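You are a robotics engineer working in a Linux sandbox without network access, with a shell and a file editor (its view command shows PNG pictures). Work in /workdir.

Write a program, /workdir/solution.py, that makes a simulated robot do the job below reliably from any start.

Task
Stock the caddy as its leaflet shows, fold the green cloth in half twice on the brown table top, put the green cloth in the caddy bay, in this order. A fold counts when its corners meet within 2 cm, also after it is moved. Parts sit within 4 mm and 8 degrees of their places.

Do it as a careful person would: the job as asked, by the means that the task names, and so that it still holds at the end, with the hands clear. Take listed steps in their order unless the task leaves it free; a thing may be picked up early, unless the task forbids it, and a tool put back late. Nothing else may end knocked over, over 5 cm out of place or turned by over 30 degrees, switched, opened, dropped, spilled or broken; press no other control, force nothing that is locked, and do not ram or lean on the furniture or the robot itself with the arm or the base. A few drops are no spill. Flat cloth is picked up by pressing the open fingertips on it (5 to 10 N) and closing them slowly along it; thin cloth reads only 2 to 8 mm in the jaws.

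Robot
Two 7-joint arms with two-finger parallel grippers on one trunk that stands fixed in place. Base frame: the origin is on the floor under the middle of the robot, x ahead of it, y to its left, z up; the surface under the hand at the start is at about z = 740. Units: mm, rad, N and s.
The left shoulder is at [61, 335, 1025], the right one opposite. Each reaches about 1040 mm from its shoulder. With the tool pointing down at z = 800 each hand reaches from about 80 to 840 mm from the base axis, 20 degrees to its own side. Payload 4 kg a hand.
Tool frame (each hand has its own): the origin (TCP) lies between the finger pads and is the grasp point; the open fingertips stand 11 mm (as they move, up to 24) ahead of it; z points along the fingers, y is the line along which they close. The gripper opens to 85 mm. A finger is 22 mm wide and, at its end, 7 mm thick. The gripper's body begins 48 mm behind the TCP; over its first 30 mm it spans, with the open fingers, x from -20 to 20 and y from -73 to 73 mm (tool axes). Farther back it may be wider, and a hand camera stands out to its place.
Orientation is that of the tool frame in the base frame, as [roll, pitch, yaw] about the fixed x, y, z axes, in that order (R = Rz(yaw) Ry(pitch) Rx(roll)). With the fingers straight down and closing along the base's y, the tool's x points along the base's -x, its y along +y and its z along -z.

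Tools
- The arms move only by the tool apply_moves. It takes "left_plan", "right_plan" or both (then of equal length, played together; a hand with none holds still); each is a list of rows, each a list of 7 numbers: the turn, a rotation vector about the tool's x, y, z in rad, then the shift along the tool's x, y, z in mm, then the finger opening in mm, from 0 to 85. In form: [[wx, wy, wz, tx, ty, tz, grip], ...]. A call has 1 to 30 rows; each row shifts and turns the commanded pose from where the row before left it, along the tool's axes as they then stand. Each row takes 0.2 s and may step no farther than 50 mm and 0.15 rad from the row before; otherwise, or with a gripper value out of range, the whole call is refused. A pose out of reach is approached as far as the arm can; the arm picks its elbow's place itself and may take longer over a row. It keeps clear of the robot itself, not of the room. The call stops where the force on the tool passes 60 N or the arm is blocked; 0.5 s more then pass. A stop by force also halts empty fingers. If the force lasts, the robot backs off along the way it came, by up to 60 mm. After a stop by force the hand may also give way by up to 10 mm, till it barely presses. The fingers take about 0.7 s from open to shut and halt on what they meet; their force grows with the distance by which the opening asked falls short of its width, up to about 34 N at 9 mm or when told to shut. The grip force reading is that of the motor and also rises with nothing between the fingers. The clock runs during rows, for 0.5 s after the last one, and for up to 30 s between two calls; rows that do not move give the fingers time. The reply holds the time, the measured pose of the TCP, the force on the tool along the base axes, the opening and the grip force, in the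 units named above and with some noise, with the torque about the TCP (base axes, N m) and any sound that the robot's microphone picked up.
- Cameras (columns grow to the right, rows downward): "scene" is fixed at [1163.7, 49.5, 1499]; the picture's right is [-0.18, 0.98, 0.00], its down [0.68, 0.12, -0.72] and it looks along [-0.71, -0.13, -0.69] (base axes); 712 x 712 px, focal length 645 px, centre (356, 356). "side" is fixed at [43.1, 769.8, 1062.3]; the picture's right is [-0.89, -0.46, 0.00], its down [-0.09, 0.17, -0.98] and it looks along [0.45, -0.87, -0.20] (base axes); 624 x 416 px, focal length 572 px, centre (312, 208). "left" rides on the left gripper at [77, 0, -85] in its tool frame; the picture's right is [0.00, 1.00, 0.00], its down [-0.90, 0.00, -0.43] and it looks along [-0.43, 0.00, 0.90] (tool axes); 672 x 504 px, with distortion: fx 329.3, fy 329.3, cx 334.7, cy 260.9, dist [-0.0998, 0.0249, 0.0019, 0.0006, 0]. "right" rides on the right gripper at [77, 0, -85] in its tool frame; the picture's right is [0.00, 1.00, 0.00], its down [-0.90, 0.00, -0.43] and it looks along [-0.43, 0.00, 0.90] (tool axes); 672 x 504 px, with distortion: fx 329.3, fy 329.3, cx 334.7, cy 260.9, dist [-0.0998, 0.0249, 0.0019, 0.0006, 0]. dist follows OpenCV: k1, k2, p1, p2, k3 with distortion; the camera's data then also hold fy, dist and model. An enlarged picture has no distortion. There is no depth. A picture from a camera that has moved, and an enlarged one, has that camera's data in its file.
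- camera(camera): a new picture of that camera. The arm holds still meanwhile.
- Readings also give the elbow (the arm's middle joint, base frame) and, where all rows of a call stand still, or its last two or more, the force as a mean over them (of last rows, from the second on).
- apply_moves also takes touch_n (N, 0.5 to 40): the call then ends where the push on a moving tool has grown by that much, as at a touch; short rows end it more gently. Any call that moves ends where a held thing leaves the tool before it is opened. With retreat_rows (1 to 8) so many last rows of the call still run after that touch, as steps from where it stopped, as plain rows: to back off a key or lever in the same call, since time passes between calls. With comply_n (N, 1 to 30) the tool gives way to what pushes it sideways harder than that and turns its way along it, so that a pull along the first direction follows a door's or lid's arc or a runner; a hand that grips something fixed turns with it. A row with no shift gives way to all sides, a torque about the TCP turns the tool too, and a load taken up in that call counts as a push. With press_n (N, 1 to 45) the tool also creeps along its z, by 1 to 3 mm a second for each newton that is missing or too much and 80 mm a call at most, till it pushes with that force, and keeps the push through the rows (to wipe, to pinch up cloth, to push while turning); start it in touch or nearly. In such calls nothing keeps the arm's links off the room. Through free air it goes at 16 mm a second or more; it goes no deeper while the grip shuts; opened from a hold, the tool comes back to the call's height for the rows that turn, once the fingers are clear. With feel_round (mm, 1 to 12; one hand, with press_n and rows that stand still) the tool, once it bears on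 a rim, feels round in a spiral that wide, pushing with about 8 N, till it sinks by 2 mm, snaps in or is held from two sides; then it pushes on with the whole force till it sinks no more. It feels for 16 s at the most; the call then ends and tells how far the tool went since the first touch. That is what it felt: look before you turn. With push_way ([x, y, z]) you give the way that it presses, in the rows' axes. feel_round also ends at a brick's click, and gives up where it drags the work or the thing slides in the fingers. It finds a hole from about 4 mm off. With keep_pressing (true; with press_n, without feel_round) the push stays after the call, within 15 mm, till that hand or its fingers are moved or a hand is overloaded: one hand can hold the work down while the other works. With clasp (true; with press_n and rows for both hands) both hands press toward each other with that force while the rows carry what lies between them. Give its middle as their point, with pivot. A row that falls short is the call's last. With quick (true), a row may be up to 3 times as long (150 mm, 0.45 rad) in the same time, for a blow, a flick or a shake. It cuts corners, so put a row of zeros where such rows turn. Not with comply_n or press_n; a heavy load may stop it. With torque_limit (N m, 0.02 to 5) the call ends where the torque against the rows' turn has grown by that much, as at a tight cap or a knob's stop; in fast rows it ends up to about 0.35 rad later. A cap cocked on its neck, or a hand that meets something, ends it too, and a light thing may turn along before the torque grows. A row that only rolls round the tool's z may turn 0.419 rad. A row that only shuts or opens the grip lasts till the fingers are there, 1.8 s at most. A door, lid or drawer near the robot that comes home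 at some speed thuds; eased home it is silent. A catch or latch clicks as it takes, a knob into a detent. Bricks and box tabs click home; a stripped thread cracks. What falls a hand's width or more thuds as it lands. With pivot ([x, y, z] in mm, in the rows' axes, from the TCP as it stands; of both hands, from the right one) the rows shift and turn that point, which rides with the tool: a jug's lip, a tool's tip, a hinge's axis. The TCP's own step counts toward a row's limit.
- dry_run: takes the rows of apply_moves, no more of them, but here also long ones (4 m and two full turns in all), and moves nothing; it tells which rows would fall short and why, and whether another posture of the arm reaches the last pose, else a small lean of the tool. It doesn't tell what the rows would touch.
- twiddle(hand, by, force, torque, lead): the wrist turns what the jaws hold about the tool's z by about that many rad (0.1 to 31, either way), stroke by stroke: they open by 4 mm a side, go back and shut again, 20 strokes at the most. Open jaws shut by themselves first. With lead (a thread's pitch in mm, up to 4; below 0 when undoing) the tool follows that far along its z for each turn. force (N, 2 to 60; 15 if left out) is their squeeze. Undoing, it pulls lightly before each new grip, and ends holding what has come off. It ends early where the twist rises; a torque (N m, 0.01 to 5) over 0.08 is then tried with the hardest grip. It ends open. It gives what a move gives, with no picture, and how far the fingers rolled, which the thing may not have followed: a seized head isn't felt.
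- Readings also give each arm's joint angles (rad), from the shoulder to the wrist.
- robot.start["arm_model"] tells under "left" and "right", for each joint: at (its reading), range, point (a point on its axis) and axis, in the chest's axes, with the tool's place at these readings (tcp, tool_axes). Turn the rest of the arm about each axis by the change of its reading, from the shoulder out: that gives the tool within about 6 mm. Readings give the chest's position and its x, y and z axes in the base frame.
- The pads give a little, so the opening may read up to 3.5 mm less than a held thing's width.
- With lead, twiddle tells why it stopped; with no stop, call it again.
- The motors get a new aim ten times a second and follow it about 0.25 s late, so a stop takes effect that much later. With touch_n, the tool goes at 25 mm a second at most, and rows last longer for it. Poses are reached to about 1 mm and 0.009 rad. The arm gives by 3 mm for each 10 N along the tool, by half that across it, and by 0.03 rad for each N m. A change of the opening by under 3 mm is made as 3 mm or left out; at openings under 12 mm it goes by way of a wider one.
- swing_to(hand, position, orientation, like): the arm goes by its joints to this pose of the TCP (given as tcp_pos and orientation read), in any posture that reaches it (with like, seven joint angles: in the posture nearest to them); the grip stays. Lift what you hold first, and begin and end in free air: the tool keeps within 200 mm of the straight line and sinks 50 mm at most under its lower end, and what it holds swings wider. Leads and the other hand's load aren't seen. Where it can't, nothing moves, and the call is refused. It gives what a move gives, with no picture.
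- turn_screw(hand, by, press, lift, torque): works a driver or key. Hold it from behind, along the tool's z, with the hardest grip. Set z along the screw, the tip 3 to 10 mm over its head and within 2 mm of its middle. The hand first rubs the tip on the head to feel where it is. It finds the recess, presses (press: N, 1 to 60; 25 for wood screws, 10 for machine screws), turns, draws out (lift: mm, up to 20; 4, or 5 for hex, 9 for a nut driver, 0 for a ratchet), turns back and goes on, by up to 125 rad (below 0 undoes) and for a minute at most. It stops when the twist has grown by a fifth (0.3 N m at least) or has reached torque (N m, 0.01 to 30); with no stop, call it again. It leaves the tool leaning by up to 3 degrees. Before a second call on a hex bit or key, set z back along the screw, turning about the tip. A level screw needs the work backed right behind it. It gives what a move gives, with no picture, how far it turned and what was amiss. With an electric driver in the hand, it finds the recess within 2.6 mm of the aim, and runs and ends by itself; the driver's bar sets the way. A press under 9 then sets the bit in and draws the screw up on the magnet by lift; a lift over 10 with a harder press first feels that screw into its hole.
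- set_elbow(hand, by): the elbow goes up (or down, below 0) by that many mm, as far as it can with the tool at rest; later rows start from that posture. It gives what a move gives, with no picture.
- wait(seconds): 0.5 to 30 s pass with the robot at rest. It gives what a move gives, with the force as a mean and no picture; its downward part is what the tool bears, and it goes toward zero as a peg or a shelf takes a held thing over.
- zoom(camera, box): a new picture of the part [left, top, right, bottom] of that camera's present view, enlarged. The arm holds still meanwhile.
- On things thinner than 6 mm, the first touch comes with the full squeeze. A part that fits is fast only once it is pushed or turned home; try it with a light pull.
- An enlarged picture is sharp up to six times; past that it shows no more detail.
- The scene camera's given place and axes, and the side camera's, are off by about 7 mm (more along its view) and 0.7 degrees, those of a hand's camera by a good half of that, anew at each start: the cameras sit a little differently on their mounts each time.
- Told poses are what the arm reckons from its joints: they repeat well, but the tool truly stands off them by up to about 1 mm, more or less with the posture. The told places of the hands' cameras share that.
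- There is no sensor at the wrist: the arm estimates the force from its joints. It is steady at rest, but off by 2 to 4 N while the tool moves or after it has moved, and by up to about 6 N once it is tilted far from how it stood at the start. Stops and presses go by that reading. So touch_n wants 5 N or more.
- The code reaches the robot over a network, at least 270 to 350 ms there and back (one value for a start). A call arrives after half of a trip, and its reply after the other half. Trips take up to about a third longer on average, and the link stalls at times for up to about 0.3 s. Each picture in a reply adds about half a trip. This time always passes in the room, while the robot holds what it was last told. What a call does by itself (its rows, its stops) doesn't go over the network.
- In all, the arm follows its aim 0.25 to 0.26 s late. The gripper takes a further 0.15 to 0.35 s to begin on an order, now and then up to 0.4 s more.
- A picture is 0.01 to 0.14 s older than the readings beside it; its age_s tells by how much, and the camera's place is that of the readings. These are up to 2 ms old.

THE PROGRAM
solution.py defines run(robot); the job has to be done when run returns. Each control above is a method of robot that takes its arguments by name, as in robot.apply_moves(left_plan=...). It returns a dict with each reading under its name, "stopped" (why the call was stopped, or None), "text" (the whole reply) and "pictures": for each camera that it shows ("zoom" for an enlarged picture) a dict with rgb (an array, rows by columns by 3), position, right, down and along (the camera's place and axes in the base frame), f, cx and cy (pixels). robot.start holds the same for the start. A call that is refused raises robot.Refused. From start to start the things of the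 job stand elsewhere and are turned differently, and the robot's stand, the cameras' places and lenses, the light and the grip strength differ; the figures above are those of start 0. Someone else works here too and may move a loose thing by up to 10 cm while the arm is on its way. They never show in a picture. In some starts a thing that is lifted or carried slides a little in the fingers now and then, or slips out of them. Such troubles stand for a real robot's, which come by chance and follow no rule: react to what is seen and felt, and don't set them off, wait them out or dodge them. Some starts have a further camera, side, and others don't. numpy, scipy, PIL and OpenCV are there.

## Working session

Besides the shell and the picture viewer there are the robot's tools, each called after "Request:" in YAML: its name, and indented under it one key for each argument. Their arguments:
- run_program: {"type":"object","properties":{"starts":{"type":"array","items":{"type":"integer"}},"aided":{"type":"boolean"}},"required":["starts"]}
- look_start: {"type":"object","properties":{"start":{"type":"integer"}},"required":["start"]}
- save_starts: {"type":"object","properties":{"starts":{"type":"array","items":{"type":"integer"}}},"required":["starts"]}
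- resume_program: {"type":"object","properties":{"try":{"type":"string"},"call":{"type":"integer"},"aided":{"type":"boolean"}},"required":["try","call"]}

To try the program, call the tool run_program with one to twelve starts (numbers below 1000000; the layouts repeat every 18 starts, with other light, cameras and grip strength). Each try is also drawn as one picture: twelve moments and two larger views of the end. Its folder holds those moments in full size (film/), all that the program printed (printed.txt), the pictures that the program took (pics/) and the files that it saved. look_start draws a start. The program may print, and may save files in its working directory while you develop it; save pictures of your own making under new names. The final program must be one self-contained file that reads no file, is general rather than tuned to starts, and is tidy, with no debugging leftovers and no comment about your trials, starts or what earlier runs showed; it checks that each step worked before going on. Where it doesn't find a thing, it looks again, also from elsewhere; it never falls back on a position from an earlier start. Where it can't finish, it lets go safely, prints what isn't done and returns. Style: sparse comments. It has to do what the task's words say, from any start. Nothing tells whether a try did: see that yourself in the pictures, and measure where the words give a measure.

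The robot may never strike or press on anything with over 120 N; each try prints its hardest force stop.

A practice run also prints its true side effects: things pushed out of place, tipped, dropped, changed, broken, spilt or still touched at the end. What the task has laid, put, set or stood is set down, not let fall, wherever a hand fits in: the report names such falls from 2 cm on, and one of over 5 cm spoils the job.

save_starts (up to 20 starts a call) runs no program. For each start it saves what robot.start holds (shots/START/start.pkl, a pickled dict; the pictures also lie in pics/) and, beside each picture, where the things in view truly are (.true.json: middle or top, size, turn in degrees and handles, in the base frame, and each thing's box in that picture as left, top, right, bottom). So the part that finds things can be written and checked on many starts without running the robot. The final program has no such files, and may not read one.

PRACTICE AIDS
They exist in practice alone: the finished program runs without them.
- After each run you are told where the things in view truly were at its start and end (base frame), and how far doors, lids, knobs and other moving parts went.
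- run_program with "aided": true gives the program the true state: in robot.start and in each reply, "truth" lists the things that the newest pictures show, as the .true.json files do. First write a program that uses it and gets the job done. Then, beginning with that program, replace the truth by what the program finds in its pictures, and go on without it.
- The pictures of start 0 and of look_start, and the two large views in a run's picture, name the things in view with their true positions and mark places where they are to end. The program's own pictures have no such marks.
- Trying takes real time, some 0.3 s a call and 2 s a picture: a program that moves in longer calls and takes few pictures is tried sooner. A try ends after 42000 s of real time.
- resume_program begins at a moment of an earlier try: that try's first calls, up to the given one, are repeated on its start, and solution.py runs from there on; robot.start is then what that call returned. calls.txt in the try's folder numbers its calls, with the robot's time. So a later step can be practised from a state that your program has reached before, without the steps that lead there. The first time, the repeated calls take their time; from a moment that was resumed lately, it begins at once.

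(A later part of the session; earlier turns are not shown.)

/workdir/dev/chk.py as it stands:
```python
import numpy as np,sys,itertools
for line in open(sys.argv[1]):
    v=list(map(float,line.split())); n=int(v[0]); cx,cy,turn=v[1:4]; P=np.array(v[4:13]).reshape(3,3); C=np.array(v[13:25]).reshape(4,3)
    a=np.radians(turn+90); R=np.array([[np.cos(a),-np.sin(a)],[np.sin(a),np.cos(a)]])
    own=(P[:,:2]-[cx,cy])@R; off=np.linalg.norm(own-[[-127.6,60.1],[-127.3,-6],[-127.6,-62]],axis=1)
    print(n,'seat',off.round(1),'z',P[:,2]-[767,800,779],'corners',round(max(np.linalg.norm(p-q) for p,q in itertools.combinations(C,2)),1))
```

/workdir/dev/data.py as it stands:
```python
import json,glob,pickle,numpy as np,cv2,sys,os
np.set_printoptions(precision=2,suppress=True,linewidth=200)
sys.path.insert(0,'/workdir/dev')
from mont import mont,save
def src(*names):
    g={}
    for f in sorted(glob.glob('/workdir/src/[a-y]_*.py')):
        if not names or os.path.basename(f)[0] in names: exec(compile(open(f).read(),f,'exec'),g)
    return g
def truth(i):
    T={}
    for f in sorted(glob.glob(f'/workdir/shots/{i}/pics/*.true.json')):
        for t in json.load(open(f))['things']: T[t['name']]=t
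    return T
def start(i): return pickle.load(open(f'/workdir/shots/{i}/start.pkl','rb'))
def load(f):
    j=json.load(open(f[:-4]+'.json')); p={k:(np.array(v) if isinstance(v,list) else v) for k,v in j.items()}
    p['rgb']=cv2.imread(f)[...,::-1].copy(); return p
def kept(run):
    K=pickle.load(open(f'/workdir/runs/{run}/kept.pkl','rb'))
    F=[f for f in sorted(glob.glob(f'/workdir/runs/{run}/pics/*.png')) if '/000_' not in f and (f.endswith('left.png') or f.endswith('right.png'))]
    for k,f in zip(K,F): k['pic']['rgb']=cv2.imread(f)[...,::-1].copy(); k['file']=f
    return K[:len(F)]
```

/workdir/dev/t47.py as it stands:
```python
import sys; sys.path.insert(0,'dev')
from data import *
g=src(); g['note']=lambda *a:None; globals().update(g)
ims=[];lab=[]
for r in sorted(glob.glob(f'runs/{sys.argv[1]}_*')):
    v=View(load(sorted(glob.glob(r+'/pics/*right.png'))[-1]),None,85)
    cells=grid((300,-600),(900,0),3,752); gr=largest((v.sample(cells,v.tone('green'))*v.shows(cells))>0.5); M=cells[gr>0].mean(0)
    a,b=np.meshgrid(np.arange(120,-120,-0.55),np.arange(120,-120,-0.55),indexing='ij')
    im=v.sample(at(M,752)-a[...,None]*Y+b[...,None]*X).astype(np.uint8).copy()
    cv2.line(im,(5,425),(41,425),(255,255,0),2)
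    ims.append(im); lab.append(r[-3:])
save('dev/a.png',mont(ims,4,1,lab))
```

Request:
run_program:
  starts: [402,403,404,405,406,407,408,409,410,411,412,413]

```text
start 402: the program ran to its end; ended at 452 s after 206 calls; force stops 0; side effects: none; picture: runs/044_start402/film.png
truly, at the start (base frame, mm): blue caddy middle [521.0, -358.0, 773.0], turned -84.0 degrees; filler tub middle [379.0, -185.0, 761.0], turned -3.0 degrees; roller sleeve middle [668.0, -192.0, 778.0], turned 33.0 degrees; stain bottle middle [540.0, -196.0, 773.0], turned -97.0 degrees; green cloth middle [526.0, 93.0, 741.0], its own corners [[371.0, -101.0, 741.0], [676.0, -91.0, 741.0], [672.0, 274.0, 741.0], [367.0, 264.0, 741.0]], 100% lying open; brown table top top [680.0, 175.0, 740.0], turned -90.0 degrees; caddy bay top [556.0, -354.0, 746.0], turned -84.0 degrees; white mailer right inner wall middle [490.0, 337.0, 741.0], turned to 0.0 degrees (shut 90.0, open 0.0); white mailer right wall top middle [490.0, 369.0, 741.0], turned to 0.0 degrees (shut 90.0, open 0.0); white mailer right outer wall middle [490.0, 402.0, 741.0], turned to -0.0 degrees (shut 90.0, open 0.0)
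truly, at the end (base frame, mm): blue caddy middle [522.0, -358.0, 773.0], turned -84.0 degrees; filler tub middle [389.0, -313.0, 767.0], turned -47.0 degrees; roller sleeve middle [396.0, -379.0, 800.0], turned -110.0 degrees; stain bottle middle [402.0, -435.0, 779.0], turned 0.0 degrees; green cloth middle [566.0, -363.0, 756.0], its own corners [[628.0, -262.0, 747.0], [626.0, -272.0, 751.0], [624.0, -275.0, 747.0], [618.0, -277.0, 748.0]], 24% lying open; brown table top top [680.0, 175.0, 740.0], turned -90.0 degrees; caddy bay top [556.0, -354.0, 746.0], turned -84.0 degrees; white mailer front wall middle [404.0, 520.0, 741.0], turned to 0.0 degrees (shut 90.0, open 0.0); white mailer right front ear middle [405.0, 410.0, 741.0], turned to -0.0 degrees (shut 90.0, open 0.0); white mailer middle [490.0, 520.0, 741.0], turned -90.0 degrees; white mailer right outer wall middle [490.0, 402.0, 741.0], turned to -0.0 degrees (shut 90.0, open 0.0); white mailer right wall top middle [490.0, 369.0, 741.0], turned to 0.0 degrees (shut 90.0, open 0.0); white mailer right inner wall middle [490.0, 337.0, 741.0], turned to 0.0 degrees (shut 90.0, open 0.0); white mailer back wall middle [576.0, 520.0, 741.0], turned to -0.0 degrees (shut 90.0, open 0.0); white mailer right back ear middle [575.0, 410.0, 741.0], turned to 0.0 degrees (shut 90.0, open 0.0); white mailer lid middle [660.0, 520.0, 741.0], turned to -0.0 degrees (shut 90.0, open 0.0)
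truly, parts that move: white mailer right inner wall turns from 90 (shut) to 0 (open) degrees: 0 at the start, 0 to 0 on the way, 0 at the end; white mailer right wall top turns from 90 (shut) to 0 (open) degrees: 0 at the start, 0 to 0 on the way, 0 at the end; white mailer right outer wall turns from 90 (shut) to 0 (open) degrees: -0 at the start, -0 to -0 on the way, -0 at the end; white mailer front wall turns from 90 (shut) to 0 (open) degrees: 0 at the start, 0 to 0 on the way, 0 at the end; white mailer right front ear turns from 90 (shut) to 0 (open) degrees: -0 at the start, -0 to -0 on the way, -0 at the end; white mailer back wall turns from 90 (shut) to 0 (open) degrees: -0 at the start, -0 to -0 on the way, -0 at the end; white mailer right back ear turns from 90 (shut) to 0 (open) degrees: 0 at the start, 0 to 0 on the way, 0 at the end; white mailer left back ear turns from 90 (shut) to 0 (open) degrees: 0 at the start, 0 to 0 on the way, 0 at the end

start 403: the program ran to its end; ended at 300 s after 131 calls; force stops 0; side effects: none; picture: runs/044_start403/film.png
truly, at the start (base frame, mm): blue caddy middle [538.0, -224.0, 773.0], turned -89.0 degrees; filler tub middle [614.0, -35.0, 761.0], turned -85.0 degrees; roller sleeve middle [734.0, -25.0, 778.0], turned 23.0 degrees; stain bottle middle [514.0, -86.0, 773.0], turned -84.0 degrees; green cloth middle [544.0, 197.0, 741.0], its own corners [[389.0, 3.0, 741.0], [694.0, 13.0, 741.0], [690.0, 377.0, 741.0], [386.0, 368.0, 741.0]], 100% lying open; brown table top top [680.0, 325.0, 740.0], turned -90.0 degrees; caddy bay top [573.0, -223.0, 746.0], turned -89.0 degrees; white mailer right inner wall middle [490.0, 487.0, 741.0], turned to 0.0 degrees (shut 90.0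, open 0.0); white mailer right wall top middle [490.0, 519.0, 741.0], turned to 0.0 degrees (shut 90.0, open 0.0)
truly, at the end (base frame, mm): blue caddy middle [538.0, -224.0, 773.0], turned -89.0 degrees; filler tub middle [409.0, -166.0, 767.0], turned -92.0 degrees; roller sleeve middle [410.0, -233.0, 800.0], turned 25.0 degrees; stain bottle middle [413.0, -289.0, 779.0], turned -105.0 degrees; green cloth middle [582.0, -232.0, 756.0], its own corners [[657.0, -152.0, 749.0], [647.0, -156.0, 752.0], [654.0, -152.0, 747.0], [648.0, -152.0, 749.0]], 23% lying open; brown table top top [680.0, 325.0, 740.0], turned -90.0 degrees; caddy bay top [573.0, -223.0, 746.0], turned -89.0 degrees; white mailer right front ear middle [405.0, 560.0, 741.0], turned to -0.0 degrees (shut 90.0, open 0.0); white mailer right inner wall middle [490.0, 487.0, 741.0], turned to 0.0 degrees (shut 90.0, open 0.0); white mailer right wall top middle [490.0, 519.0, 741.0], turned to 0.0 degrees (shut 90.0, open 0.0); white mailer right outer wall middle [490.0, 552.0, 741.0], turned to -0.0 degrees (shut 90.0, open 0.0); white mailer front wall middle [404.0, 670.0, 741.0], turned to 0.0 degrees (shut 90.0, open 0.0); white mailer right back ear middle [574.0, 560.0, 741.0], turned to 0.0 degrees (shut 90.0, open 0.0); white mailer middle [490.0, 670.0, 741.0], turned -90.0 degrees; white mailer back wall middle [576.0, 670.0, 741.0], turned to -0.0 degrees (shut 90.0, open 0.0); white mailer right lid wing middle [661.0, 572.0, 741.0], turned to 0.0 degrees (shut 90.0, open 0.0)
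truly, parts that move: white mailer right inner wall turns from 90 (shut) to 0 (open) degrees: 0 at the start, 0 to 0 on the way, 0 at the end; white mailer right wall top turns from 90 (shut) to 0 (open) degrees: 0 at the start, 0 to 0 on the way, 0 at the end; white mailer right front ear turns from 90 (shut) to 0 (open) degrees: -0 at the start, -0 to -0 on the way, -0 at the end; white mailer right outer wall turns from 90 (shut) to 0 (open) degrees: -0 at the start, -0 to -0 on the way, -0 at the end; white mailer front wall turns from 90 (shut) to 0 (open) degrees: 0 at the start, 0 to 0 on the way, 0 at the end; white mailer right back ear turns from 90 (shut) to 0 (open) degrees: 0 at the start, 0 to 0 on the way, 0 at the end; white mailer back wall turns from 90 (shut) to 0 (open) degrees: -0 at the start, -0 to -0 on the way, -0 at the end; white mailer right lid wing turns from 90 (shut) to 0 (open) degrees: 0 at the start, 0 to 0 on the way, 0 at the end

start 404: the program ran to its end; ended at 301 s after 131 calls; force stops 0; side effects: none; picture: runs/044_start404/film.png
truly, at the start (base frame, mm): blue caddy middle [557.0, -333.0, 773.0], turned -90.0 degrees; filler tub middle [455.0, -171.0, 761.0], turned -71.0 degrees; roller sleeve middle [569.0, -161.0, 778.0], turned -18.0 degrees; stain bottle middle [690.0, -114.0, 773.0], turned -45.0 degrees; green cloth middle [534.0, 130.0, 741.0], its own corners [[397.0, -77.0, 741.0], [700.0, -40.0, 741.0], [663.0, 323.0, 741.0], [361.0, 286.0, 741.0]], 100% lying open; brown table top top [680.0, 225.0, 740.0], turned -90.0 degrees; caddy bay top [592.0, -333.0, 746.0], turned -90.0 degrees; white mailer right inner wall middle [490.0, 387.0, 741.0], turned to 0.0 degrees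 (shut 90.0, open 0.0)
truly, at the end (base frame, mm): blue caddy middle [556.0, -333.0, 773.0], turned -90.0 degrees; filler tub middle [429.0, -273.0, 767.0], turned -123.0 degrees; roller sleeve middle [428.0, -340.0, 800.0], turned -33.0 degrees; stain bottle middle [429.0, -396.0, 779.0], turned -89.0 degrees; green cloth middle [607.0, -345.0, 756.0], its own corners [[677.0, -260.0, 747.0], [669.0, -267.0, 751.0], [668.0, -260.0, 747.0], [663.0, -262.0, 749.0]], 23% lying open; brown table top top [680.0, 225.0, 740.0], turned -90.0 degrees; caddy bay top [591.0, -334.0, 746.0], turned -90.0 degrees; white mailer right front ear middle [405.0, 460.0, 741.0], turned to -0.0 degrees (shut 90.0, open 0.0); white mailer front wall middle [404.0, 570.0, 741.0], turned to 0.0 degrees (shut 90.0, open 0.0); white mailer right outer wall middle [490.0, 452.0, 741.0], turned to -0.0 degrees (shut 90.0, open 0.0); white mailer right wall top middle [490.0, 419.0, 741.0], turned to 0.0 degrees (shut 90.0, open 0.0); white mailer middle [490.0, 570.0, 741.0], turned -90.0 degrees; white mailer right inner wall middle [490.0, 387.0, 741.0], turned to 0.0 degrees (shut 90.0, open 0.0); white mailer right back ear middle [574.0, 460.0, 741.0], turned to 0.0 degrees (shut 90.0, open 0.0); white mailer left front ear middle [405.0, 680.0, 741.0], turned to -0.0 degrees (shut 90.0, open 0.0); white mailer back wall middle [576.0, 570.0, 741.0], turned to -0.0 degrees (shut 90.0, open 0.0)
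truly, parts that move: white mailer right inner wall turns from 90 (shut) to 0 (open) degrees: 0 at the start, 0 to 0 on the way, 0 at the end; white mailer right front ear turns from 90 (shut) to 0 (open) degrees: -0 at the start, -0 to -0 on the way, -0 at the end; white mailer front wall turns from 90 (shut) to 0 (open) degrees: 0 at the start, 0 to 0 on the way, 0 at the end; white mailer right outer wall turns from 90 (shut) to 0 (open) degrees: -0 at the start, -0 to -0 on the way, -0 at the end; white mailer right wall top turns from 90 (shut) to 0 (open) degrees: 0 at the start, 0 to 0 on the way, 0 at the end; white mailer right back ear turns from 90 (shut) to 0 (open) degrees: 0 at the start, 0 to 0 on the way, 0 at the end; white mailer left front ear turns from 90 (shut) to 0 (open) degrees: -0 at the start, -0 to -0 on the way, -0 at the end; white mailer back wall turns from 90 (shut) to 0 (open) degrees: -0 at the start, -0 to -0 on the way, -0 at the end

start 405: the program ran to its end; ended at 307 s after 139 calls; force stops 0; side effects: none; picture: runs/044_start405/film.png
truly, at the start (base frame, mm): blue caddy middle [604.0, -321.0, 773.0], turned -92.0 degrees; filler tub middle [782.0, -122.0, 761.0], turned 38.0 degrees; roller sleeve middle [479.0, -118.0, 778.0], turned 3.0 degrees; stain bottle middle [594.0, -117.0, 773.0], turned 131.0 degrees; green cloth middle [594.0, 123.0, 741.0], its own corners [[485.0, -100.0, 741.0], [780.0, -24.0, 741.0], [697.0, 331.0, 741.0], [402.0, 255.0, 741.0]], 100% lying open; brown table top top [730.0, 225.0, 740.0], turned -90.0 degrees; caddy bay top [639.0, -322.0, 746.0], turned -92.0 degrees; white mailer right inner wall middle [540.0, 387.0, 741.0], turned to 0.0 degrees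 (shut 90.0, open 0.0); white mailer right wall top middle [540.0, 419.0, 741.0], turned to 0.0 degrees (shut 90.0, open 0.0)
truly, at the end (base frame, mm): blue caddy middle [604.0, -321.0, 773.0], turned -92.0 degrees; filler tub middle [479.0, -256.0, 767.0], turned -9.0 degrees; roller sleeve middle [477.0, -323.0, 800.0], turned -30.0 degrees; stain bottle middle [474.0, -379.0, 779.0], turned -156.0 degrees; green cloth middle [647.0, -327.0, 756.0], its own corners [[727.0, -247.0, 750.0], [718.0, -255.0, 752.0], [722.0, -249.0, 747.0], [720.0, -251.0, 749.0]], 24% lying open; brown table top top [730.0, 225.0, 740.0], turned -90.0 degrees; caddy bay top [639.0, -322.0, 746.0], turned -92.0 degrees; white mailer right front ear middle [455.0, 460.0, 741.0], turned to -0.0 degrees (shut 90.0, open 0.0); white mailer front wall middle [454.0, 570.0, 741.0], turned to 0.0 degrees (shut 90.0, open 0.0); white mailer right outer wall middle [540.0, 452.0, 741.0], turned to -0.0 degrees (shut 90.0, open 0.0); white mailer right wall top middle [540.0, 419.0, 741.0], turned to 0.0 degrees (shut 90.0, open 0.0); white mailer right inner wall middle [540.0, 387.0, 741.0], turned to 0.0 degrees (shut 90.0, open 0.0); white mailer right back ear middle [624.0, 460.0, 741.0], turned to 0.0 degrees (shut 90.0, open 0.0); white mailer back wall middle [626.0, 570.0, 741.0], turned to -0.0 degrees (shut 90.0, open 0.0); white mailer left back ear middle [624.0, 680.0, 741.0], turned to 0.0 degrees (shut 90.0, open 0.0); white mailer right lid wing middle [711.0, 472.0, 741.0], turned to 0.0 degrees (shut 90.0, open 0.0)
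truly, parts that move: white mailer right inner wall turns from 90 (shut) to 0 (open) degrees: 0 at the start, 0 to 0 on the way, 0 at the end; white mailer right wall top turns from 90 (shut) to 0 (open) degrees: 0 at the start, 0 to 0 on the way, 0 at the end; white mailer right front ear turns from 90 (shut) to 0 (open) degrees: -0 at the start, -0 to -0 on the way, -0 at the end; white mailer front wall turns from 90 (shut) to 0 (open) degrees: 0 at the start, 0 to 0 on the way, 0 at the end; white mailer right outer wall turns from 90 (shut) to 0 (open) degrees: -0 at the start, -0 to -0 on the way, -0 at the end; white mailer right back ear turns from 90 (shut) to 0 (open) degrees: 0 at the start, 0 to 0 on the way, 0 at the end; white mailer back wall turns from 90 (shut) to 0 (open) degrees: -0 at the start, -0 to -0 on the way, -0 at the end; white mailer right lid wing turns from 90 (shut) to 0 (open) degrees: 0 at the start, 0 to 0 on the way, 0 at the end

start 406: the program ran to its end; ended at 293 s after 131 calls; force stops 0; side effects: none; picture: runs/044_start406/film.png
truly, at the start (base frame, mm): blue caddy middle [553.0, -318.0, 773.0], turned -89.0 degrees; filler tub middle [372.0, -129.0, 761.0], turned 5.0 degrees; roller sleeve middle [582.0, -113.0, 778.0], turned -75.0 degrees; stain bottle middle [433.0, -138.0, 773.0], turned -106.0 degrees; green cloth middle [544.0, 156.0, 741.0], its own corners [[371.0, -24.0, 741.0], [676.0, -41.0, 741.0], [705.0, 323.0, 741.0], [400.0, 340.0, 741.0]], 100% lying open; brown table top top [680.0, 225.0, 740.0], turned -90.0 degrees; caddy bay top [588.0, -318.0, 746.0], turned -89.0 degrees; white mailer right inner wall middle [490.0, 387.0, 741.0], turned to 0.0 degrees (shut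 90.0, open 0.0)
truly, at the end (base frame, mm): blue caddy middle [553.0, -318.0, 773.0], turned -89.0 degrees; filler tub middle [425.0, -262.0, 767.0], turned -47.0 degrees; roller sleeve middle [426.0, -328.0, 800.0], turned -104.0 degrees; stain bottle middle [428.0, -384.0, 779.0], turned -44.0 degrees; green cloth middle [591.0, -329.0, 753.0], its own corners [[670.0, -240.0, 747.0], [663.0, -247.0, 751.0], [662.0, -247.0, 747.0], [657.0, -249.0, 748.0]], 26% lying open; brown table top top [680.0, 225.0, 740.0], turned -90.0 degrees; caddy bay top [588.0, -318.0, 746.0], turned -89.0 degrees; white mailer right front ear middle [405.0, 460.0, 741.0], turned to -0.0 degrees (shut 90.0, open 0.0); white mailer right outer wall middle [490.0, 452.0, 741.0], turned to -0.0 degrees (shut 90.0, open 0.0); white mailer right wall top middle [490.0, 419.0, 741.0], turned to 0.0 degrees (shut 90.0, open 0.0); white mailer middle [490.0, 570.0, 741.0], turned -90.0 degrees; white mailer right inner wall middle [490.0, 387.0, 741.0], turned to 0.0 degrees (shut 90.0, open 0.0); white mailer right back ear middle [574.0, 460.0, 741.0], turned to 0.0 degrees (shut 90.0, open 0.0); white mailer back wall middle [576.0, 570.0, 741.0], turned to -0.0 degrees (shut 90.0, open 0.0); white mailer left back ear middle [574.0, 680.0, 741.0], turned to 0.0 degrees (shut 90.0, open 0.0); white mailer right lid wing middle [661.0, 472.0, 741.0], turned to 0.0 degrees (shut 90.0, open 0.0)
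truly, parts that move: white mailer right inner wall turns from 90 (shut) to 0 (open) degrees: 0 at the start, 0 to 0 on the way, 0 at the end; white mailer right front ear turns from 90 (shut) to 0 (open) degrees: -0 at the start, -0 to -0 on the way, -0 at the end; white mailer front wall turns from 90 (shut) to 0 (open) degrees: 0 at the start, 0 to 0 on the way, 0 at the end; white mailer right outer wall turns from 90 (shut) to 0 (open) degrees: -0 at the start, -0 to -0 on the way, -0 at the end; white mailer right wall top turns from 90 (shut) to 0 (open) degrees: 0 at the start, 0 to 0 on the way, 0 at the end; white mailer right back ear turns from 90 (shut) to 0 (open) degrees: 0 at the start, 0 to 0 on the way, 0 at the end; white mailer back wall turns from 90 (shut) to 0 (open) degrees: -0 at the start, -0 to -0 on the way, -0 at the end; white mailer right lid wing turns from 90 (shut) to 0 (open) degrees: 0 at the start, 0 to 0 on the way, 0 at the end

start 407: the program ran to its end; ended at 327 s after 147 calls; force stops 0; side effects: none; picture: runs/044_start407/film.png
truly, at the start (base frame, mm): blue caddy middle [550.0, -361.0, 773.0], turned -89.0 degrees; filler tub middle [467.0, -205.0, 761.0], turned -88.0 degrees; roller sleeve middle [606.0, -198.0, 778.0], turned -101.0 degrees; stain bottle middle [400.0, -214.0, 773.0], turned 140.0 degrees; green cloth middle [550.0, 95.0, 741.0], its own corners [[424.0, -119.0, 741.0], [724.0, -66.0, 741.0], [670.0, 294.0, 741.0], [369.0, 242.0, 741.0]], 100% lying open; brown table top top [680.0, 175.0, 740.0], turned -90.0 degrees; caddy bay top [585.0, -360.0, 746.0], turned -89.0 degrees; white mailer right inner wall middle [490.0, 337.0, 741.0], turned to 0.0 degrees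 (shut 90.0, open 0.0); white mailer right wall top middle [490.0, 369.0, 741.0], turned to 0.0 degrees (shut 90.0, open 0.0); white mailer right outer wall middle [490.0, 402.0, 741.0], turned to -0.0 degrees (shut 90.0, open 0.0)
truly, at the end (base frame, mm): blue caddy middle [550.0, -361.0, 773.0], turned -89.0 degrees; filler tub middle [421.0, -304.0, 767.0], turned -81.0 degrees; roller sleeve middle [421.0, -370.0, 800.0], turned -115.0 degrees; stain bottle middle [423.0, -426.0, 779.0], turned 148.0 degrees; green cloth middle [586.0, -362.0, 755.0], its own corners [[662.0, -277.0, 749.0], [655.0, -289.0, 752.0], [652.0, -276.0, 747.0], [649.0, -279.0, 749.0]], 25% lying open; brown table top top [680.0, 175.0, 740.0], turned -90.0 degrees; caddy bay top [585.0, -360.0, 746.0], turned -89.0 degrees; white mailer front wall middle [404.0, 520.0, 741.0], turned to 0.0 degrees (shut 90.0, open 0.0); white mailer right front ear middle [405.0, 410.0, 741.0], turned to -0.0 degrees (shut 90.0, open 0.0); white mailer middle [490.0, 520.0, 741.0], turned -90.0 degrees; white mailer right outer wall middle [490.0, 402.0, 741.0], turned to -0.0 degrees (shut 90.0, open 0.0); white mailer left front ear middle [405.0, 630.0, 741.0], turned to -0.0 degrees (shut 90.0, open 0.0); white mailer right wall top middle [490.0, 369.0, 741.0], turned to 0.0 degrees (shut 90.0, open 0.0); white mailer right inner wall middle [490.0, 337.0, 741.0], turned to 0.0 degrees (shut 90.0, open 0.0); white mailer left outer wall middle [490.0, 638.0, 741.0], turned to -0.0 degrees (shut 90.0, open 0.0); white mailer back wall middle [576.0, 520.0, 741.0], turned to -0.0 degrees (shut 90.0, open 0.0)
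truly, parts that move: white mailer right inner wall turns from 90 (shut) to 0 (open) degrees: 0 at the start, 0 to 0 on the way, 0 at the end; white mailer right wall top turns from 90 (shut) to 0 (open) degrees: 0 at the start, 0 to 0 on the way, 0 at the end; white mailer right outer wall turns from 90 (shut) to 0 (open) degrees: -0 at the start, -0 to -0 on the way, -0 at the end; white mailer front wall turns from 90 (shut) to 0 (open) degrees: 0 at the start, 0 to 0 on the way, 0 at the end; white mailer right front ear turns from 90 (shut) to 0 (open) degrees: -0 at the start, -0 to -0 on the way, -0 at the end; white mailer left front ear turns from 90 (shut) to 0 (open) degrees: -0 at the start, -0 to -0 on the way, -0 at the end; white mailer left outer wall turns from 90 (shut) to 0 (open) degrees: -0 at the start, -0 to -0 on the way, -0 at the end; white mailer back wall turns from 90 (shut) to 0 (open) degrees: -0 at the start, -0 to -0 on the way, -0 at the end

start 408: the program ran to its end; ended at 292 s after 131 calls; force stops 0; side effects: none; picture: runs/044_start408/film.png
truly, at the start (base frame, mm): blue caddy middle [587.0, -319.0, 773.0], turned -94.0 degrees; filler tub middle [425.0, -130.0, 761.0], turned 13.0 degrees; roller sleeve middle [685.0, -116.0, 778.0], turned 152.0 degrees; stain bottle middle [605.0, -159.0, 773.0], turned -123.0 degrees; green cloth middle [539.0, 150.0, 741.0], its own corners [[426.0, -71.0, 741.0], [722.0, 0.0, 741.0], [646.0, 356.0, 741.0], [349.0, 286.0, 741.0]], 100% lying open; brown table top top [680.0, 225.0, 740.0], turned -90.0 degrees; caddy bay top [622.0, -321.0, 746.0], turned -94.0 degrees; white mailer right inner wall middle [490.0, 387.0, 741.0], turned to 0.0 degrees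 (shut 90.0, open 0.0)
truly, at the end (base frame, mm): blue caddy middle [587.0, -318.0, 773.0], turned -94.0 degrees; filler tub middle [463.0, -250.0, 767.0], turned -44.0 degrees; roller sleeve middle [458.0, -316.0, 800.0], turned 135.0 degrees; stain bottle middle [455.0, -372.0, 779.0], turned -51.0 degrees; green cloth middle [632.0, -334.0, 758.0], its own corners [[709.0, -253.0, 747.0], [702.0, -259.0, 750.0], [695.0, -254.0, 747.0], [689.0, -257.0, 749.0]], 22% lying open; brown table top top [680.0, 225.0, 740.0], turned -90.0 degrees; caddy bay top [621.0, -321.0, 746.0], turned -94.0 degrees; white mailer right front ear middle [405.0, 460.0, 741.0], turned to -0.0 degrees (shut 90.0, open 0.0); white mailer front wall middle [404.0, 570.0, 741.0], turned to 0.0 degrees (shut 90.0, open 0.0); white mailer right outer wall middle [490.0, 452.0, 741.0], turned to -0.0 degrees (shut 90.0, open 0.0); white mailer right wall top middle [490.0, 419.0, 741.0], turned to 0.0 degrees (shut 90.0, open 0.0); white mailer middle [490.0, 570.0, 741.0], turned -90.0 degrees; white mailer right inner wall middle [490.0, 387.0, 741.0], turned to 0.0 degrees (shut 90.0, open 0.0); white mailer right back ear middle [574.0, 460.0, 741.0], turned to 0.0 degrees (shut 90.0, open 0.0); white mailer back wall middle [576.0, 570.0, 741.0], turned to -0.0 degrees (shut 90.0, open 0.0); white mailer left back ear middle [574.0, 680.0, 741.0], turned to 0.0 degrees (shut 90.0, open 0.0)
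truly, parts that move: white mailer right inner wall turns from 90 (shut) to 0 (open) degrees: 0 at the start, 0 to 0 on the way, 0 at the end; white mailer right front ear turns from 90 (shut) to 0 (open) degrees: -0 at the start, -0 to -0 on the way, -0 at the end; white mailer front wall turns from 90 (shut) to 0 (open) degrees: 0 at the start, 0 to 0 on the way, 0 at the end; white mailer right outer wall turns from 90 (shut) to 0 (open) degrees: -0 at the start, -0 to -0 on the way, -0 at the end; white mailer right wall top turns from 90 (shut) to 0 (open) degrees: 0 at the start, 0 to 0 on the way, 0 at the end; white mailer right back ear turns from 90 (shut) to 0 (open) degrees: 0 at the start, 0 to 0 on the way, 0 at the end; white mailer back wall turns from 90 (shut) to 0 (open) degrees: -0 at the start, -0 to -0 on the way, -0 at the end; white mailer left back ear turns from 90 (shut) to 0 (open) degrees: 0 at the start, 0 to 0 on the way, 0 at the end

start 409: the program ran to its end; ended at 306 s after 139 calls; force stops 0; side effects: none; picture: runs/044_start409/film.png
truly, at the start (base frame, mm): blue caddy middle [600.0, -366.0, 773.0], turned -93.0 degrees; filler tub middle [566.0, -213.0, 761.0], turned -97.0 degrees; roller sleeve middle [642.0, -174.0, 778.0], turned 138.0 degrees; stain bottle middle [476.0, -199.0, 773.0], turned 135.0 degrees; green cloth middle [586.0, 109.0, 741.0], its own corners [[454.0, -102.0, 741.0], [756.0, -57.0, 741.0], [711.0, 305.0, 741.0], [409.0, 260.0, 741.0]], 100% lying open; brown table top top [730.0, 175.0, 740.0], turned -90.0 degrees; caddy bay top [635.0, -368.0, 746.0], turned -93.0 degrees; white mailer right inner wall middle [540.0, 337.0, 741.0], turned to 0.0 degrees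 (shut 90.0, open 0.0); white mailer right wall top middle [540.0, 369.0, 741.0], turned to 0.0 degrees (shut 90.0, open 0.0); white mailer right front ear middle [455.0, 410.0, 741.0], turned to -0.0 degrees (shut 90.0, open 0.0); white mailer right outer wall middle [540.0, 402.0, 741.0], turned to -0.0 degrees (shut 90.0, open 0.0)
truly, at the end (base frame, mm): blue caddy middle [600.0, -366.0, 773.0], turned -93.0 degrees; filler tub middle [476.0, -299.0, 767.0], turned 163.0 degrees; roller sleeve middle [472.0, -365.0, 800.0], turned 119.0 degrees; stain bottle middle [469.0, -421.0, 779.0], turned -154.0 degrees; green cloth middle [642.0, -378.0, 756.0], its own corners [[725.0, -301.0, 747.0], [717.0, -308.0, 751.0], [718.0, -304.0, 747.0], [712.0, -303.0, 748.0]], 22% lying open; brown table top top [730.0, 175.0, 740.0], turned -90.0 degrees; caddy bay top [635.0, -368.0, 746.0], turned -93.0 degrees; white mailer front wall middle [454.0, 520.0, 741.0], turned to 0.0 degrees (shut 90.0, open 0.0); white mailer right front ear middle [455.0, 410.0, 741.0], turned to -0.0 degrees (shut 90.0, open 0.0); white mailer left front ear middle [455.0, 630.0, 741.0], turned to -0.0 degrees (shut 90.0, open 0.0); white mailer right outer wall middle [540.0, 402.0, 741.0], turned to -0.0 degrees (shut 90.0, open 0.0); white mailer right wall top middle [540.0, 369.0, 741.0], turned to 0.0 degrees (shut 90.0, open 0.0); white mailer right inner wall middle [540.0, 337.0, 741.0], turned to 0.0 degrees (shut 90.0, open 0.0); touch-up paint pot middle [470.0, 785.0, 755.0], turned -90.0 degrees; white mailer lid middle [710.0, 520.0, 741.0], turned to -0.0 degrees (shut 90.0, open 0.0)
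truly, parts that move: white mailer right inner wall turns from 90 (shut) to 0 (open) degrees: 0 at the start, 0 to 0 on the way, 0 at the end; white mailer right wall top turns from 90 (shut) to 0 (open) degrees: 0 at the start, 0 to 0 on the way, 0 at the end; white mailer right front ear turns from 90 (shut) to 0 (open) degrees: -0 at the start, -0 to -0 on the way, -0 at the end; white mailer right outer wall turns from 90 (shut) to 0 (open) degrees: -0 at the start, -0 to -0 on the way, -0 at the end; white mailer front wall turns from 90 (shut) to 0 (open) degrees: 0 at the start, 0 to 0 on the way, 0 at the end; white mailer left front ear turns from 90 (shut) to 0 (open) degrees: -0 at the start, -0 to -0 on the way, -0 at the end; white mailer left outer wall turns from 90 (shut) to 0 (open) degrees: -0 at the start, -0 to -0 on the way, -0 at the end; white mailer back wall turns from 90 (shut) to 0 (open) degrees: -0 at the start, -0 to -0 on the way, -0 at the end

start 410: the program ran to its end; ended at 299 s after 131 calls; force stops 0; side effects: none; picture: runs/044_start410/film.png
truly, at the start (base frame, mm): blue caddy middle [668.0, -265.0, 773.0], turned -90.0 degrees; filler tub middle [498.0, -110.0, 761.0], turned -163.0 degrees; roller sleeve middle [829.0, -106.0, 778.0], turned -6.0 degrees; stain bottle middle [622.0, -122.0, 773.0], turned 12.0 degrees; green cloth middle [609.0, 202.0, 741.0], its own corners [[465.0, 0.0, 741.0], [769.0, 27.0, 741.0], [745.0, 391.0, 741.0], [441.0, 364.0, 741.0]], 100% lying open; brown table top top [780.0, 275.0, 740.0], turned -90.0 degrees; caddy bay top [703.0, -266.0, 746.0], turned -90.0 degrees
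truly, at the end (base frame, mm): blue caddy middle [668.0, -265.0, 773.0], turned -90.0 degrees; filler tub middle [541.0, -205.0, 767.0], turned 114.0 degrees; roller sleeve middle [539.0, -271.0, 800.0], turned -22.0 degrees; stain bottle middle [541.0, -327.0, 779.0], turned 27.0 degrees; green cloth middle [707.0, -274.0, 754.0], its own corners [[785.0, -187.0, 748.0], [780.0, -198.0, 751.0], [778.0, -192.0, 747.0], [772.0, -194.0, 748.0]], 25% lying open; brown table top top [780.0, 275.0, 740.0], turned -90.0 degrees; caddy bay top [703.0, -266.0, 746.0], turned -90.0 degrees; white mailer right front ear middle [505.0, 510.0, 741.0], turned to -0.0 degrees (shut 90.0, open 0.0); white mailer front wall middle [504.0, 620.0, 741.0], turned to 0.0 degrees (shut 90.0, open 0.0); white mailer right wall top middle [590.0, 469.0, 741.0], turned to 0.0 degrees (shut 90.0, open 0.0); white mailer right outer wall middle [590.0, 502.0, 741.0], turned to -0.0 degrees (shut 90.0, open 0.0); white mailer right inner wall middle [590.0, 437.0, 741.0], turned to 0.0 degrees (shut 90.0, open 0.0); white mailer middle [590.0, 620.0, 741.0], turned -90.0 degrees; white mailer left front ear middle [505.0, 730.0, 741.0], turned to -0.0 degrees (shut 90.0, open 0.0); white mailer right back ear middle [674.0, 510.0, 741.0], turned to 0.0 degrees (shut 90.0, open 0.0); white mailer back wall middle [676.0, 620.0, 741.0], turned to -0.0 degrees (shut 90.0, open 0.0)
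truly, parts that move: white mailer right front ear turns from 90 (shut) to 0 (open) degrees: -0 at the start, -0 to -0 on the way, -0 at the end; white mailer front wall turns from 90 (shut) to 0 (open) degrees: 0 at the start, 0 to 0 on the way, 0 at the end; white mailer right wall top turns from 90 (shut) to 0 (open) degrees: 0 at the start, 0 to 0 on the way, 0 at the end; white mailer right outer wall turns from 90 (shut) to 0 (open) degrees: -0 at the start, -0 to -0 on the way, -0 at the end; white mailer right inner wall turns from 90 (shut) to 0 (open) degrees: 0 at the start, 0 to 0 on the way, 0 at the end; white mailer left front ear turns from 90 (shut) to 0 (open) degrees: -0 at the start, -0 to -0 on the way, -0 at the end; white mailer right back ear turns from 90 (shut) to 0 (open) degrees: 0 at the start, 0 to 0 on the way, 0 at the end; white mailer back wall turns from 90 (shut) to 0 (open) degrees: -0 at the start, -0 to -0 on the way, -0 at the end

start 411: the program ran to its end; ended at 302 s after 132 calls; force stops 0; side effects: none; picture: runs/044_start411/film.png
truly, at the start (base frame, mm): blue caddy middle [571.0, -253.0, 773.0], turned 90.0 degrees; filler tub middle [468.0, -81.0, 761.0], turned -104.0 degrees; roller sleeve middle [541.0, -69.0, 778.0], turned 39.0 degrees; stain bottle middle [703.0, -9.0, 774.0], turned -43.0 degrees; green cloth middle [593.0, 180.0, 741.0], its own corners [[430.0, -8.0, 741.0], [734.0, -10.0, 741.0], [745.0, 354.0, 741.0], [442.0, 357.0, 741.0]], 100% lying open; brown table top top [680.0, 275.0, 740.0], turned -90.0 degrees; caddy bay top [536.0, -253.0, 746.0], turned 90.0 degrees
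truly, at the end (base frame, mm): blue caddy middle [568.0, -256.0, 773.0], turned 90.0 degrees; filler tub middle [696.0, -315.0, 767.0], turned 0.0 degrees; roller sleeve middle [697.0, -249.0, 800.0], turned 166.0 degrees; stain bottle middle [697.0, -194.0, 779.0], turned -134.0 degrees; green cloth middle [538.0, -264.0, 755.0], its own corners [[617.0, -185.0, 750.0], [607.0, -190.0, 752.0], [610.0, -183.0, 747.0], [605.0, -185.0, 749.0]], 24% lying open; brown table top top [680.0, 275.0, 740.0], turned -90.0 degrees; caddy bay top [533.0, -255.0, 746.0], turned 90.0 degrees; white mailer right front ear middle [405.0, 510.0, 741.0], turned to -0.0 degrees (shut 90.0, open 0.0); white mailer right wall top middle [490.0, 469.0, 741.0], turned to 0.0 degrees (shut 90.0, open 0.0); white mailer right outer wall middle [490.0, 502.0, 741.0], turned to -0.0 degrees (shut 90.0, open 0.0); white mailer right inner wall middle [490.0, 437.0, 741.0], turned to 0.0 degrees (shut 90.0, open 0.0); white mailer front wall middle [404.0, 620.0, 741.0], turned to 0.0 degrees (shut 90.0, open 0.0); white mailer middle [490.0, 620.0, 741.0], turned -90.0 degrees; white mailer right back ear middle [574.0, 510.0, 741.0], turned to 0.0 degrees (shut 90.0, open 0.0); white mailer back wall middle [576.0, 620.0, 741.0], turned to -0.0 degrees (shut 90.0, open 0.0); white mailer left front ear middle [405.0, 730.0, 741.0], turned to -0.0 degrees (shut 90.0, open 0.0)
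truly, parts that move: white mailer right front ear turns from 90 (shut) to 0 (open) degrees: -0 at the start, -0 to -0 on the way, -0 at the end; white mailer right wall top turns from 90 (shut) to 0 (open) degrees: 0 at the start, 0 to 0 on the way, 0 at the end; white mailer right outer wall turns from 90 (shut) to 0 (open) degrees: -0 at the start, -0 to -0 on the way, -0 at the end; white mailer right inner wall turns from 90 (shut) to 0 (open) degrees: 0 at the start, 0 to 0 on the way, 0 at the end; white mailer front wall turns from 90 (shut) to 0 (open) degrees: 0 at the start, 0 to 0 on the way, 0 at the end; white mailer right back ear turns from 90 (shut) to 0 (open) degrees: 0 at the start, 0 to 0 on the way, 0 at the end; white mailer back wall turns from 90 (shut) to 0 (open) degrees: -0 at the start, -0 to -0 on the way, -0 at the end; white mailer left front ear turns from 90 (shut) to 0 (open) degrees: -0 at the start, -0 to -0 on the way, -0 at the end

start 412: the program ran to its end; ended at 299 s after 132 calls; force stops 0; side effects: none; picture: runs/044_start412/film.png
truly, at the start (base frame, mm): blue caddy middle [568.0, -298.0, 773.0], turned -94.0 degrees; filler tub middle [510.0, -130.0, 761.0], turned 78.0 degrees; roller sleeve middle [750.0, -70.0, 778.0], turned -169.0 degrees; stain bottle middle [730.0, -134.0, 773.0], turned -177.0 degrees; green cloth middle [586.0, 166.0, 741.0], its own corners [[452.0, -43.0, 741.0], [754.0, -1.0, 741.0], [712.0, 361.0, 741.0], [411.0, 318.0, 741.0]], 100% lying open; brown table top top [730.0, 225.0, 740.0], turned -90.0 degrees; caddy bay top [603.0, -301.0, 746.0], turned -94.0 degrees; white mailer right inner wall middle [540.0, 387.0, 741.0], turned to 0.0 degrees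 (shut 90.0, open 0.0); white mailer right wall top middle [540.0, 419.0, 741.0], turned to 0.0 degrees (shut 90.0, open 0.0)
truly, at the end (base frame, mm): blue caddy middle [568.0, -298.0, 773.0], turned -94.0 degrees; filler tub middle [445.0, -230.0, 767.0], turned 66.0 degrees; roller sleeve middle [440.0, -295.0, 800.0], turned 23.0 degrees; stain bottle middle [437.0, -352.0, 779.0], turned 104.0 degrees; green cloth middle [609.0, -311.0, 756.0], its own corners [[690.0, -235.0, 747.0], [681.0, -240.0, 751.0], [683.0, -236.0, 747.0], [676.0, -236.0, 749.0]], 24% lying open; brown table top top [730.0, 225.0, 740.0], turned -90.0 degrees; caddy bay top [603.0, -301.0, 746.0], turned -94.0 degrees; white mailer right front ear middle [455.0, 460.0, 741.0], turned to -0.0 degrees (shut 90.0, open 0.0); white mailer front wall middle [454.0, 570.0, 741.0], turned to 0.0 degrees (shut 90.0, open 0.0); white mailer right outer wall middle [540.0, 452.0, 741.0], turned to -0.0 degrees (shut 90.0, open 0.0); white mailer right wall top middle [540.0, 419.0, 741.0], turned to 0.0 degrees (shut 90.0, open 0.0); white mailer middle [540.0, 570.0, 741.0], turned -90.0 degrees; white mailer right inner wall middle [540.0, 387.0, 741.0], turned to 0.0 degrees (shut 90.0, open 0.0); white mailer right back ear middle [624.0, 460.0, 741.0], turned to 0.0 degrees (shut 90.0, open 0.0); white mailer right lid wing middle [711.0, 472.0, 741.0], turned to 0.0 degrees (shut 90.0, open 0.0)
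truly, parts that move: white mailer right inner wall turns from 90 (shut) to 0 (open) degrees: 0 at the start, 0 to 0 on the way, 0 at the end; white mailer right wall top turns from 90 (shut) to 0 (open) degrees: 0 at the start, 0 to 0 on the way, 0 at the end; white mailer right front ear turns from 90 (shut) to 0 (open) degrees: -0 at the start, -0 to -0 on the way, -0 at the end; white mailer front wall turns from 90 (shut) to 0 (open) degrees: 0 at the start, 0 to 0 on the way, 0 at the end; white mailer right outer wall turns from 90 (shut) to 0 (open) degrees: -0 at the start, -0 to -0 on the way, -0 at the end; white mailer right back ear turns from 90 (shut) to 0 (open) degrees: 0 at the start, 0 to 0 on the way, 0 at the end; white mailer back wall turns from 90 (shut) to 0 (open) degrees: -0 at the start, -0 to -0 on the way, -0 at the end; white mailer right lid wing turns from 90 (shut) to 0 (open) degrees: 0 at the start, 0 to 0 on the way, 0 at the end

start 413: the program ran to its end; ended at 302 s after 131 calls; force stops 0; side effects: none; picture: runs/044_start413/film.png
truly, at the start (base frame, mm): blue caddy middle [545.0, -368.0, 773.0], turned -89.0 degrees; filler tub middle [631.0, -198.0, 761.0], turned 122.0 degrees; roller sleeve middle [479.0, -163.0, 778.0], turned -133.0 degrees; stain bottle middle [405.0, -229.0, 773.0], turned -40.0 degrees; green cloth middle [557.0, 68.0, 741.0], its own corners [[380.0, -107.0, 741.0], [684.0, -132.0, 741.0], [722.0, 231.0, 741.0], [418.0, 255.0, 741.0]], 100% lying open; brown table top top [680.0, 175.0, 740.0], turned -90.0 degrees; caddy bay top [580.0, -367.0, 746.0], turned -89.0 degrees; white mailer right inner wall middle [490.0, 337.0, 741.0], turned to 0.0 degrees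 (shut 90.0, open 0.0); white mailer right wall top middle [490.0, 369.0, 741.0], turned to 0.0 degrees (shut 90.0, open 0.0); white mailer right outer wall middle [490.0, 402.0, 741.0], turned to -0.0 degrees (shut 90.0, open 0.0); white mailer right front ear middle [405.0, 410.0, 741.0], turned to -0.0 degrees (shut 90.0, open 0.0)
truly, at the end (base frame, mm): blue caddy middle [545.0, -368.0, 773.0], turned -89.0 degrees; filler tub middle [417.0, -310.0, 767.0], turned 85.0 degrees; roller sleeve middle [417.0, -375.0, 800.0], turned -162.0 degrees; stain bottle middle [419.0, -432.0, 779.0], turned -25.0 degrees; green cloth middle [584.0, -369.0, 756.0], its own corners [[659.0, -283.0, 747.0], [653.0, -292.0, 751.0], [651.0, -279.0, 747.0], [646.0, -283.0, 749.0]], 25% lying open; brown table top top [680.0, 175.0, 740.0], turned -90.0 degrees; caddy bay top [580.0, -367.0, 746.0], turned -89.0 degrees; white mailer front wall middle [404.0, 520.0, 741.0], turned to 0.0 degrees (shut 90.0, open 0.0); white mailer right front ear middle [405.0, 410.0, 741.0], turned to -0.0 degrees (shut 90.0, open 0.0); white mailer middle [490.0, 520.0, 741.0], turned -90.0 degrees; white mailer right outer wall middle [490.0, 402.0, 741.0], turned to -0.0 degrees (shut 90.0, open 0.0); white mailer left front ear middle [405.0, 630.0, 741.0], turned to -0.0 degrees (shut 90.0, open 0.0); white mailer right wall top middle [490.0, 369.0, 741.0], turned to 0.0 degrees (shut 90.0, open 0.0); white mailer right inner wall middle [490.0, 337.0, 741.0], turned to 0.0 degrees (shut 90.0, open 0.0); white mailer left outer wall middle [490.0, 638.0, 741.0], turned to -0.0 degrees (shut 90.0, open 0.0); white mailer back wall middle [576.0, 520.0, 741.0], turned to -0.0 degrees (shut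 90.0, open 0.0)
truly, parts that move: white mailer right inner wall turns from 90 (shut) to 0 (open) degrees: 0 at the start, 0 to 0 on the way, 0 at the end; white mailer right wall top turns from 90 (shut) to 0 (open) degrees: 0 at the start, 0 to 0 on the way, 0 at the end; white mailer right outer wall turns from 90 (shut) to 0 (open) degrees: -0 at the start, -0 to -0 on the way, -0 at the end; white mailer right front ear turns from 90 (shut) to 0 (open) degrees: -0 at the start, -0 to -0 on the way, -0 at the end; white mailer front wall turns from 90 (shut) to 0 (open) degrees: 0 at the start, 0 to 0 on the way, 0 at the end; white mailer left front ear turns from 90 (shut) to 0 (open) degrees: -0 at the start, -0 to -0 on the way, -0 at the end; white mailer left outer wall turns from 90 (shut) to 0 (open) degrees: -0 at the start, -0 to -0 on the way, -0 at the end; white mailer back wall turns from 90 (shut) to 0 (open) degrees: -0 at the start, -0 to -0 on the way, -0 at the end
```

```bash
cd /workdir; cat > dev/r044.txt <<'E'
402 522 -358 -84 389 -313 767 396 -379 800 402 -435 779 628 -262 747 626 -272 751 624 -275 747 618 -277 748
403 538 -224 -89 409 -166 767 410 -233 800 413 -289 779 657 -152 749 647 -156 752 654 -152 747 648 -152 749
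404 556 -333 -90 429 -273 767 428 -340 800 429 -396 779 677 -260 747 669 -267 751 668 -260 747 663 -262 749
405 604 -321 -92 479 -256 767 477 -323 800 474 -379 779 727 -247 750 718 -255 752 722 -249 747 720 -251 749
406 553 -318 -89 425 -262 767 426 -328 800 428 -384 779 670 -240 747 663 -247 751 662 -247 747 657 -249 748
407 550 -361 -89 421 -304 767 421 -370 800 423 -426 779 662 -277 749 655 -289 752 652 -276 747 649 -279 749
408 587 -318 -94 463 -250 767 458 -316 800 455 -372 779 709 -253 747 702 -259 750 695 -254 747 689 -257 749
409 600 -366 -93 476 -299 767 472 -365 800 469 -421 779 725 -301 747 717 -308 751 718 -304 747 712 -303 748
410 668 -265 -90 541 -205 767 539 -271 800 541 -327 779 785 -187 748 780 -198 751 778 -192 747 772 -194 748
411 568 -256 90 696 -315 767 697 -249 800 697 -194 779 617 -185 750 607 -190 752 610 -183 747 605 -185 749
412 568 -298 -94 445 -230 767 440 -295 800 437 -352 779 690 -235 747 681 -240 751 683 -236 747 676 -236 749
413 545 -368 -89 417 -310 767 417 -375 800 419 -432 779 659 -283 747 653 -292 751 651 -279 747 646 -283 749
E
python3 dev/chk.py dev/r044.txt; cat runs/044_*/printed.txt; python3 dev/t47.py 044
```

```text
402 seat [1.4 1.7 2. ] z [0. 0. 0.] corners 18.1
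403 seat [0.4 1.1 1.7] z [0. 0. 0.] corners 11.2
404 seat [0.6 1.2 1.2] z [0. 0. 0.] corners 14.3
405 seat [0.6 0.6 0.6] z [0. 0. 0.] corners 12.2
406 seat [2.  1.8 2.3] z [0. 0. 0.] corners 15.8
407 seat [0.9 2.  0.9] z [0. 0. 0.] corners 14.2
408 seat [1.2 1.8 1.1] z [0. 0. 0.] corners 20.5
409 seat [0.4 0.7 0.4] z [0. 0. 0.] corners 13.2
410 seat [0.6 1.7 0.6] z [0. 0. 0.] corners 14.8
411 seat [1.2 2.  1.4] z [0. 0. 0.] corners 12.0
412 seat [0.9 0.6 1.2] z [0. 0. 0.] corners 14.2
413 seat [0.6 1.5 0.5] z [0. 0. 0.] corners 13.7
```

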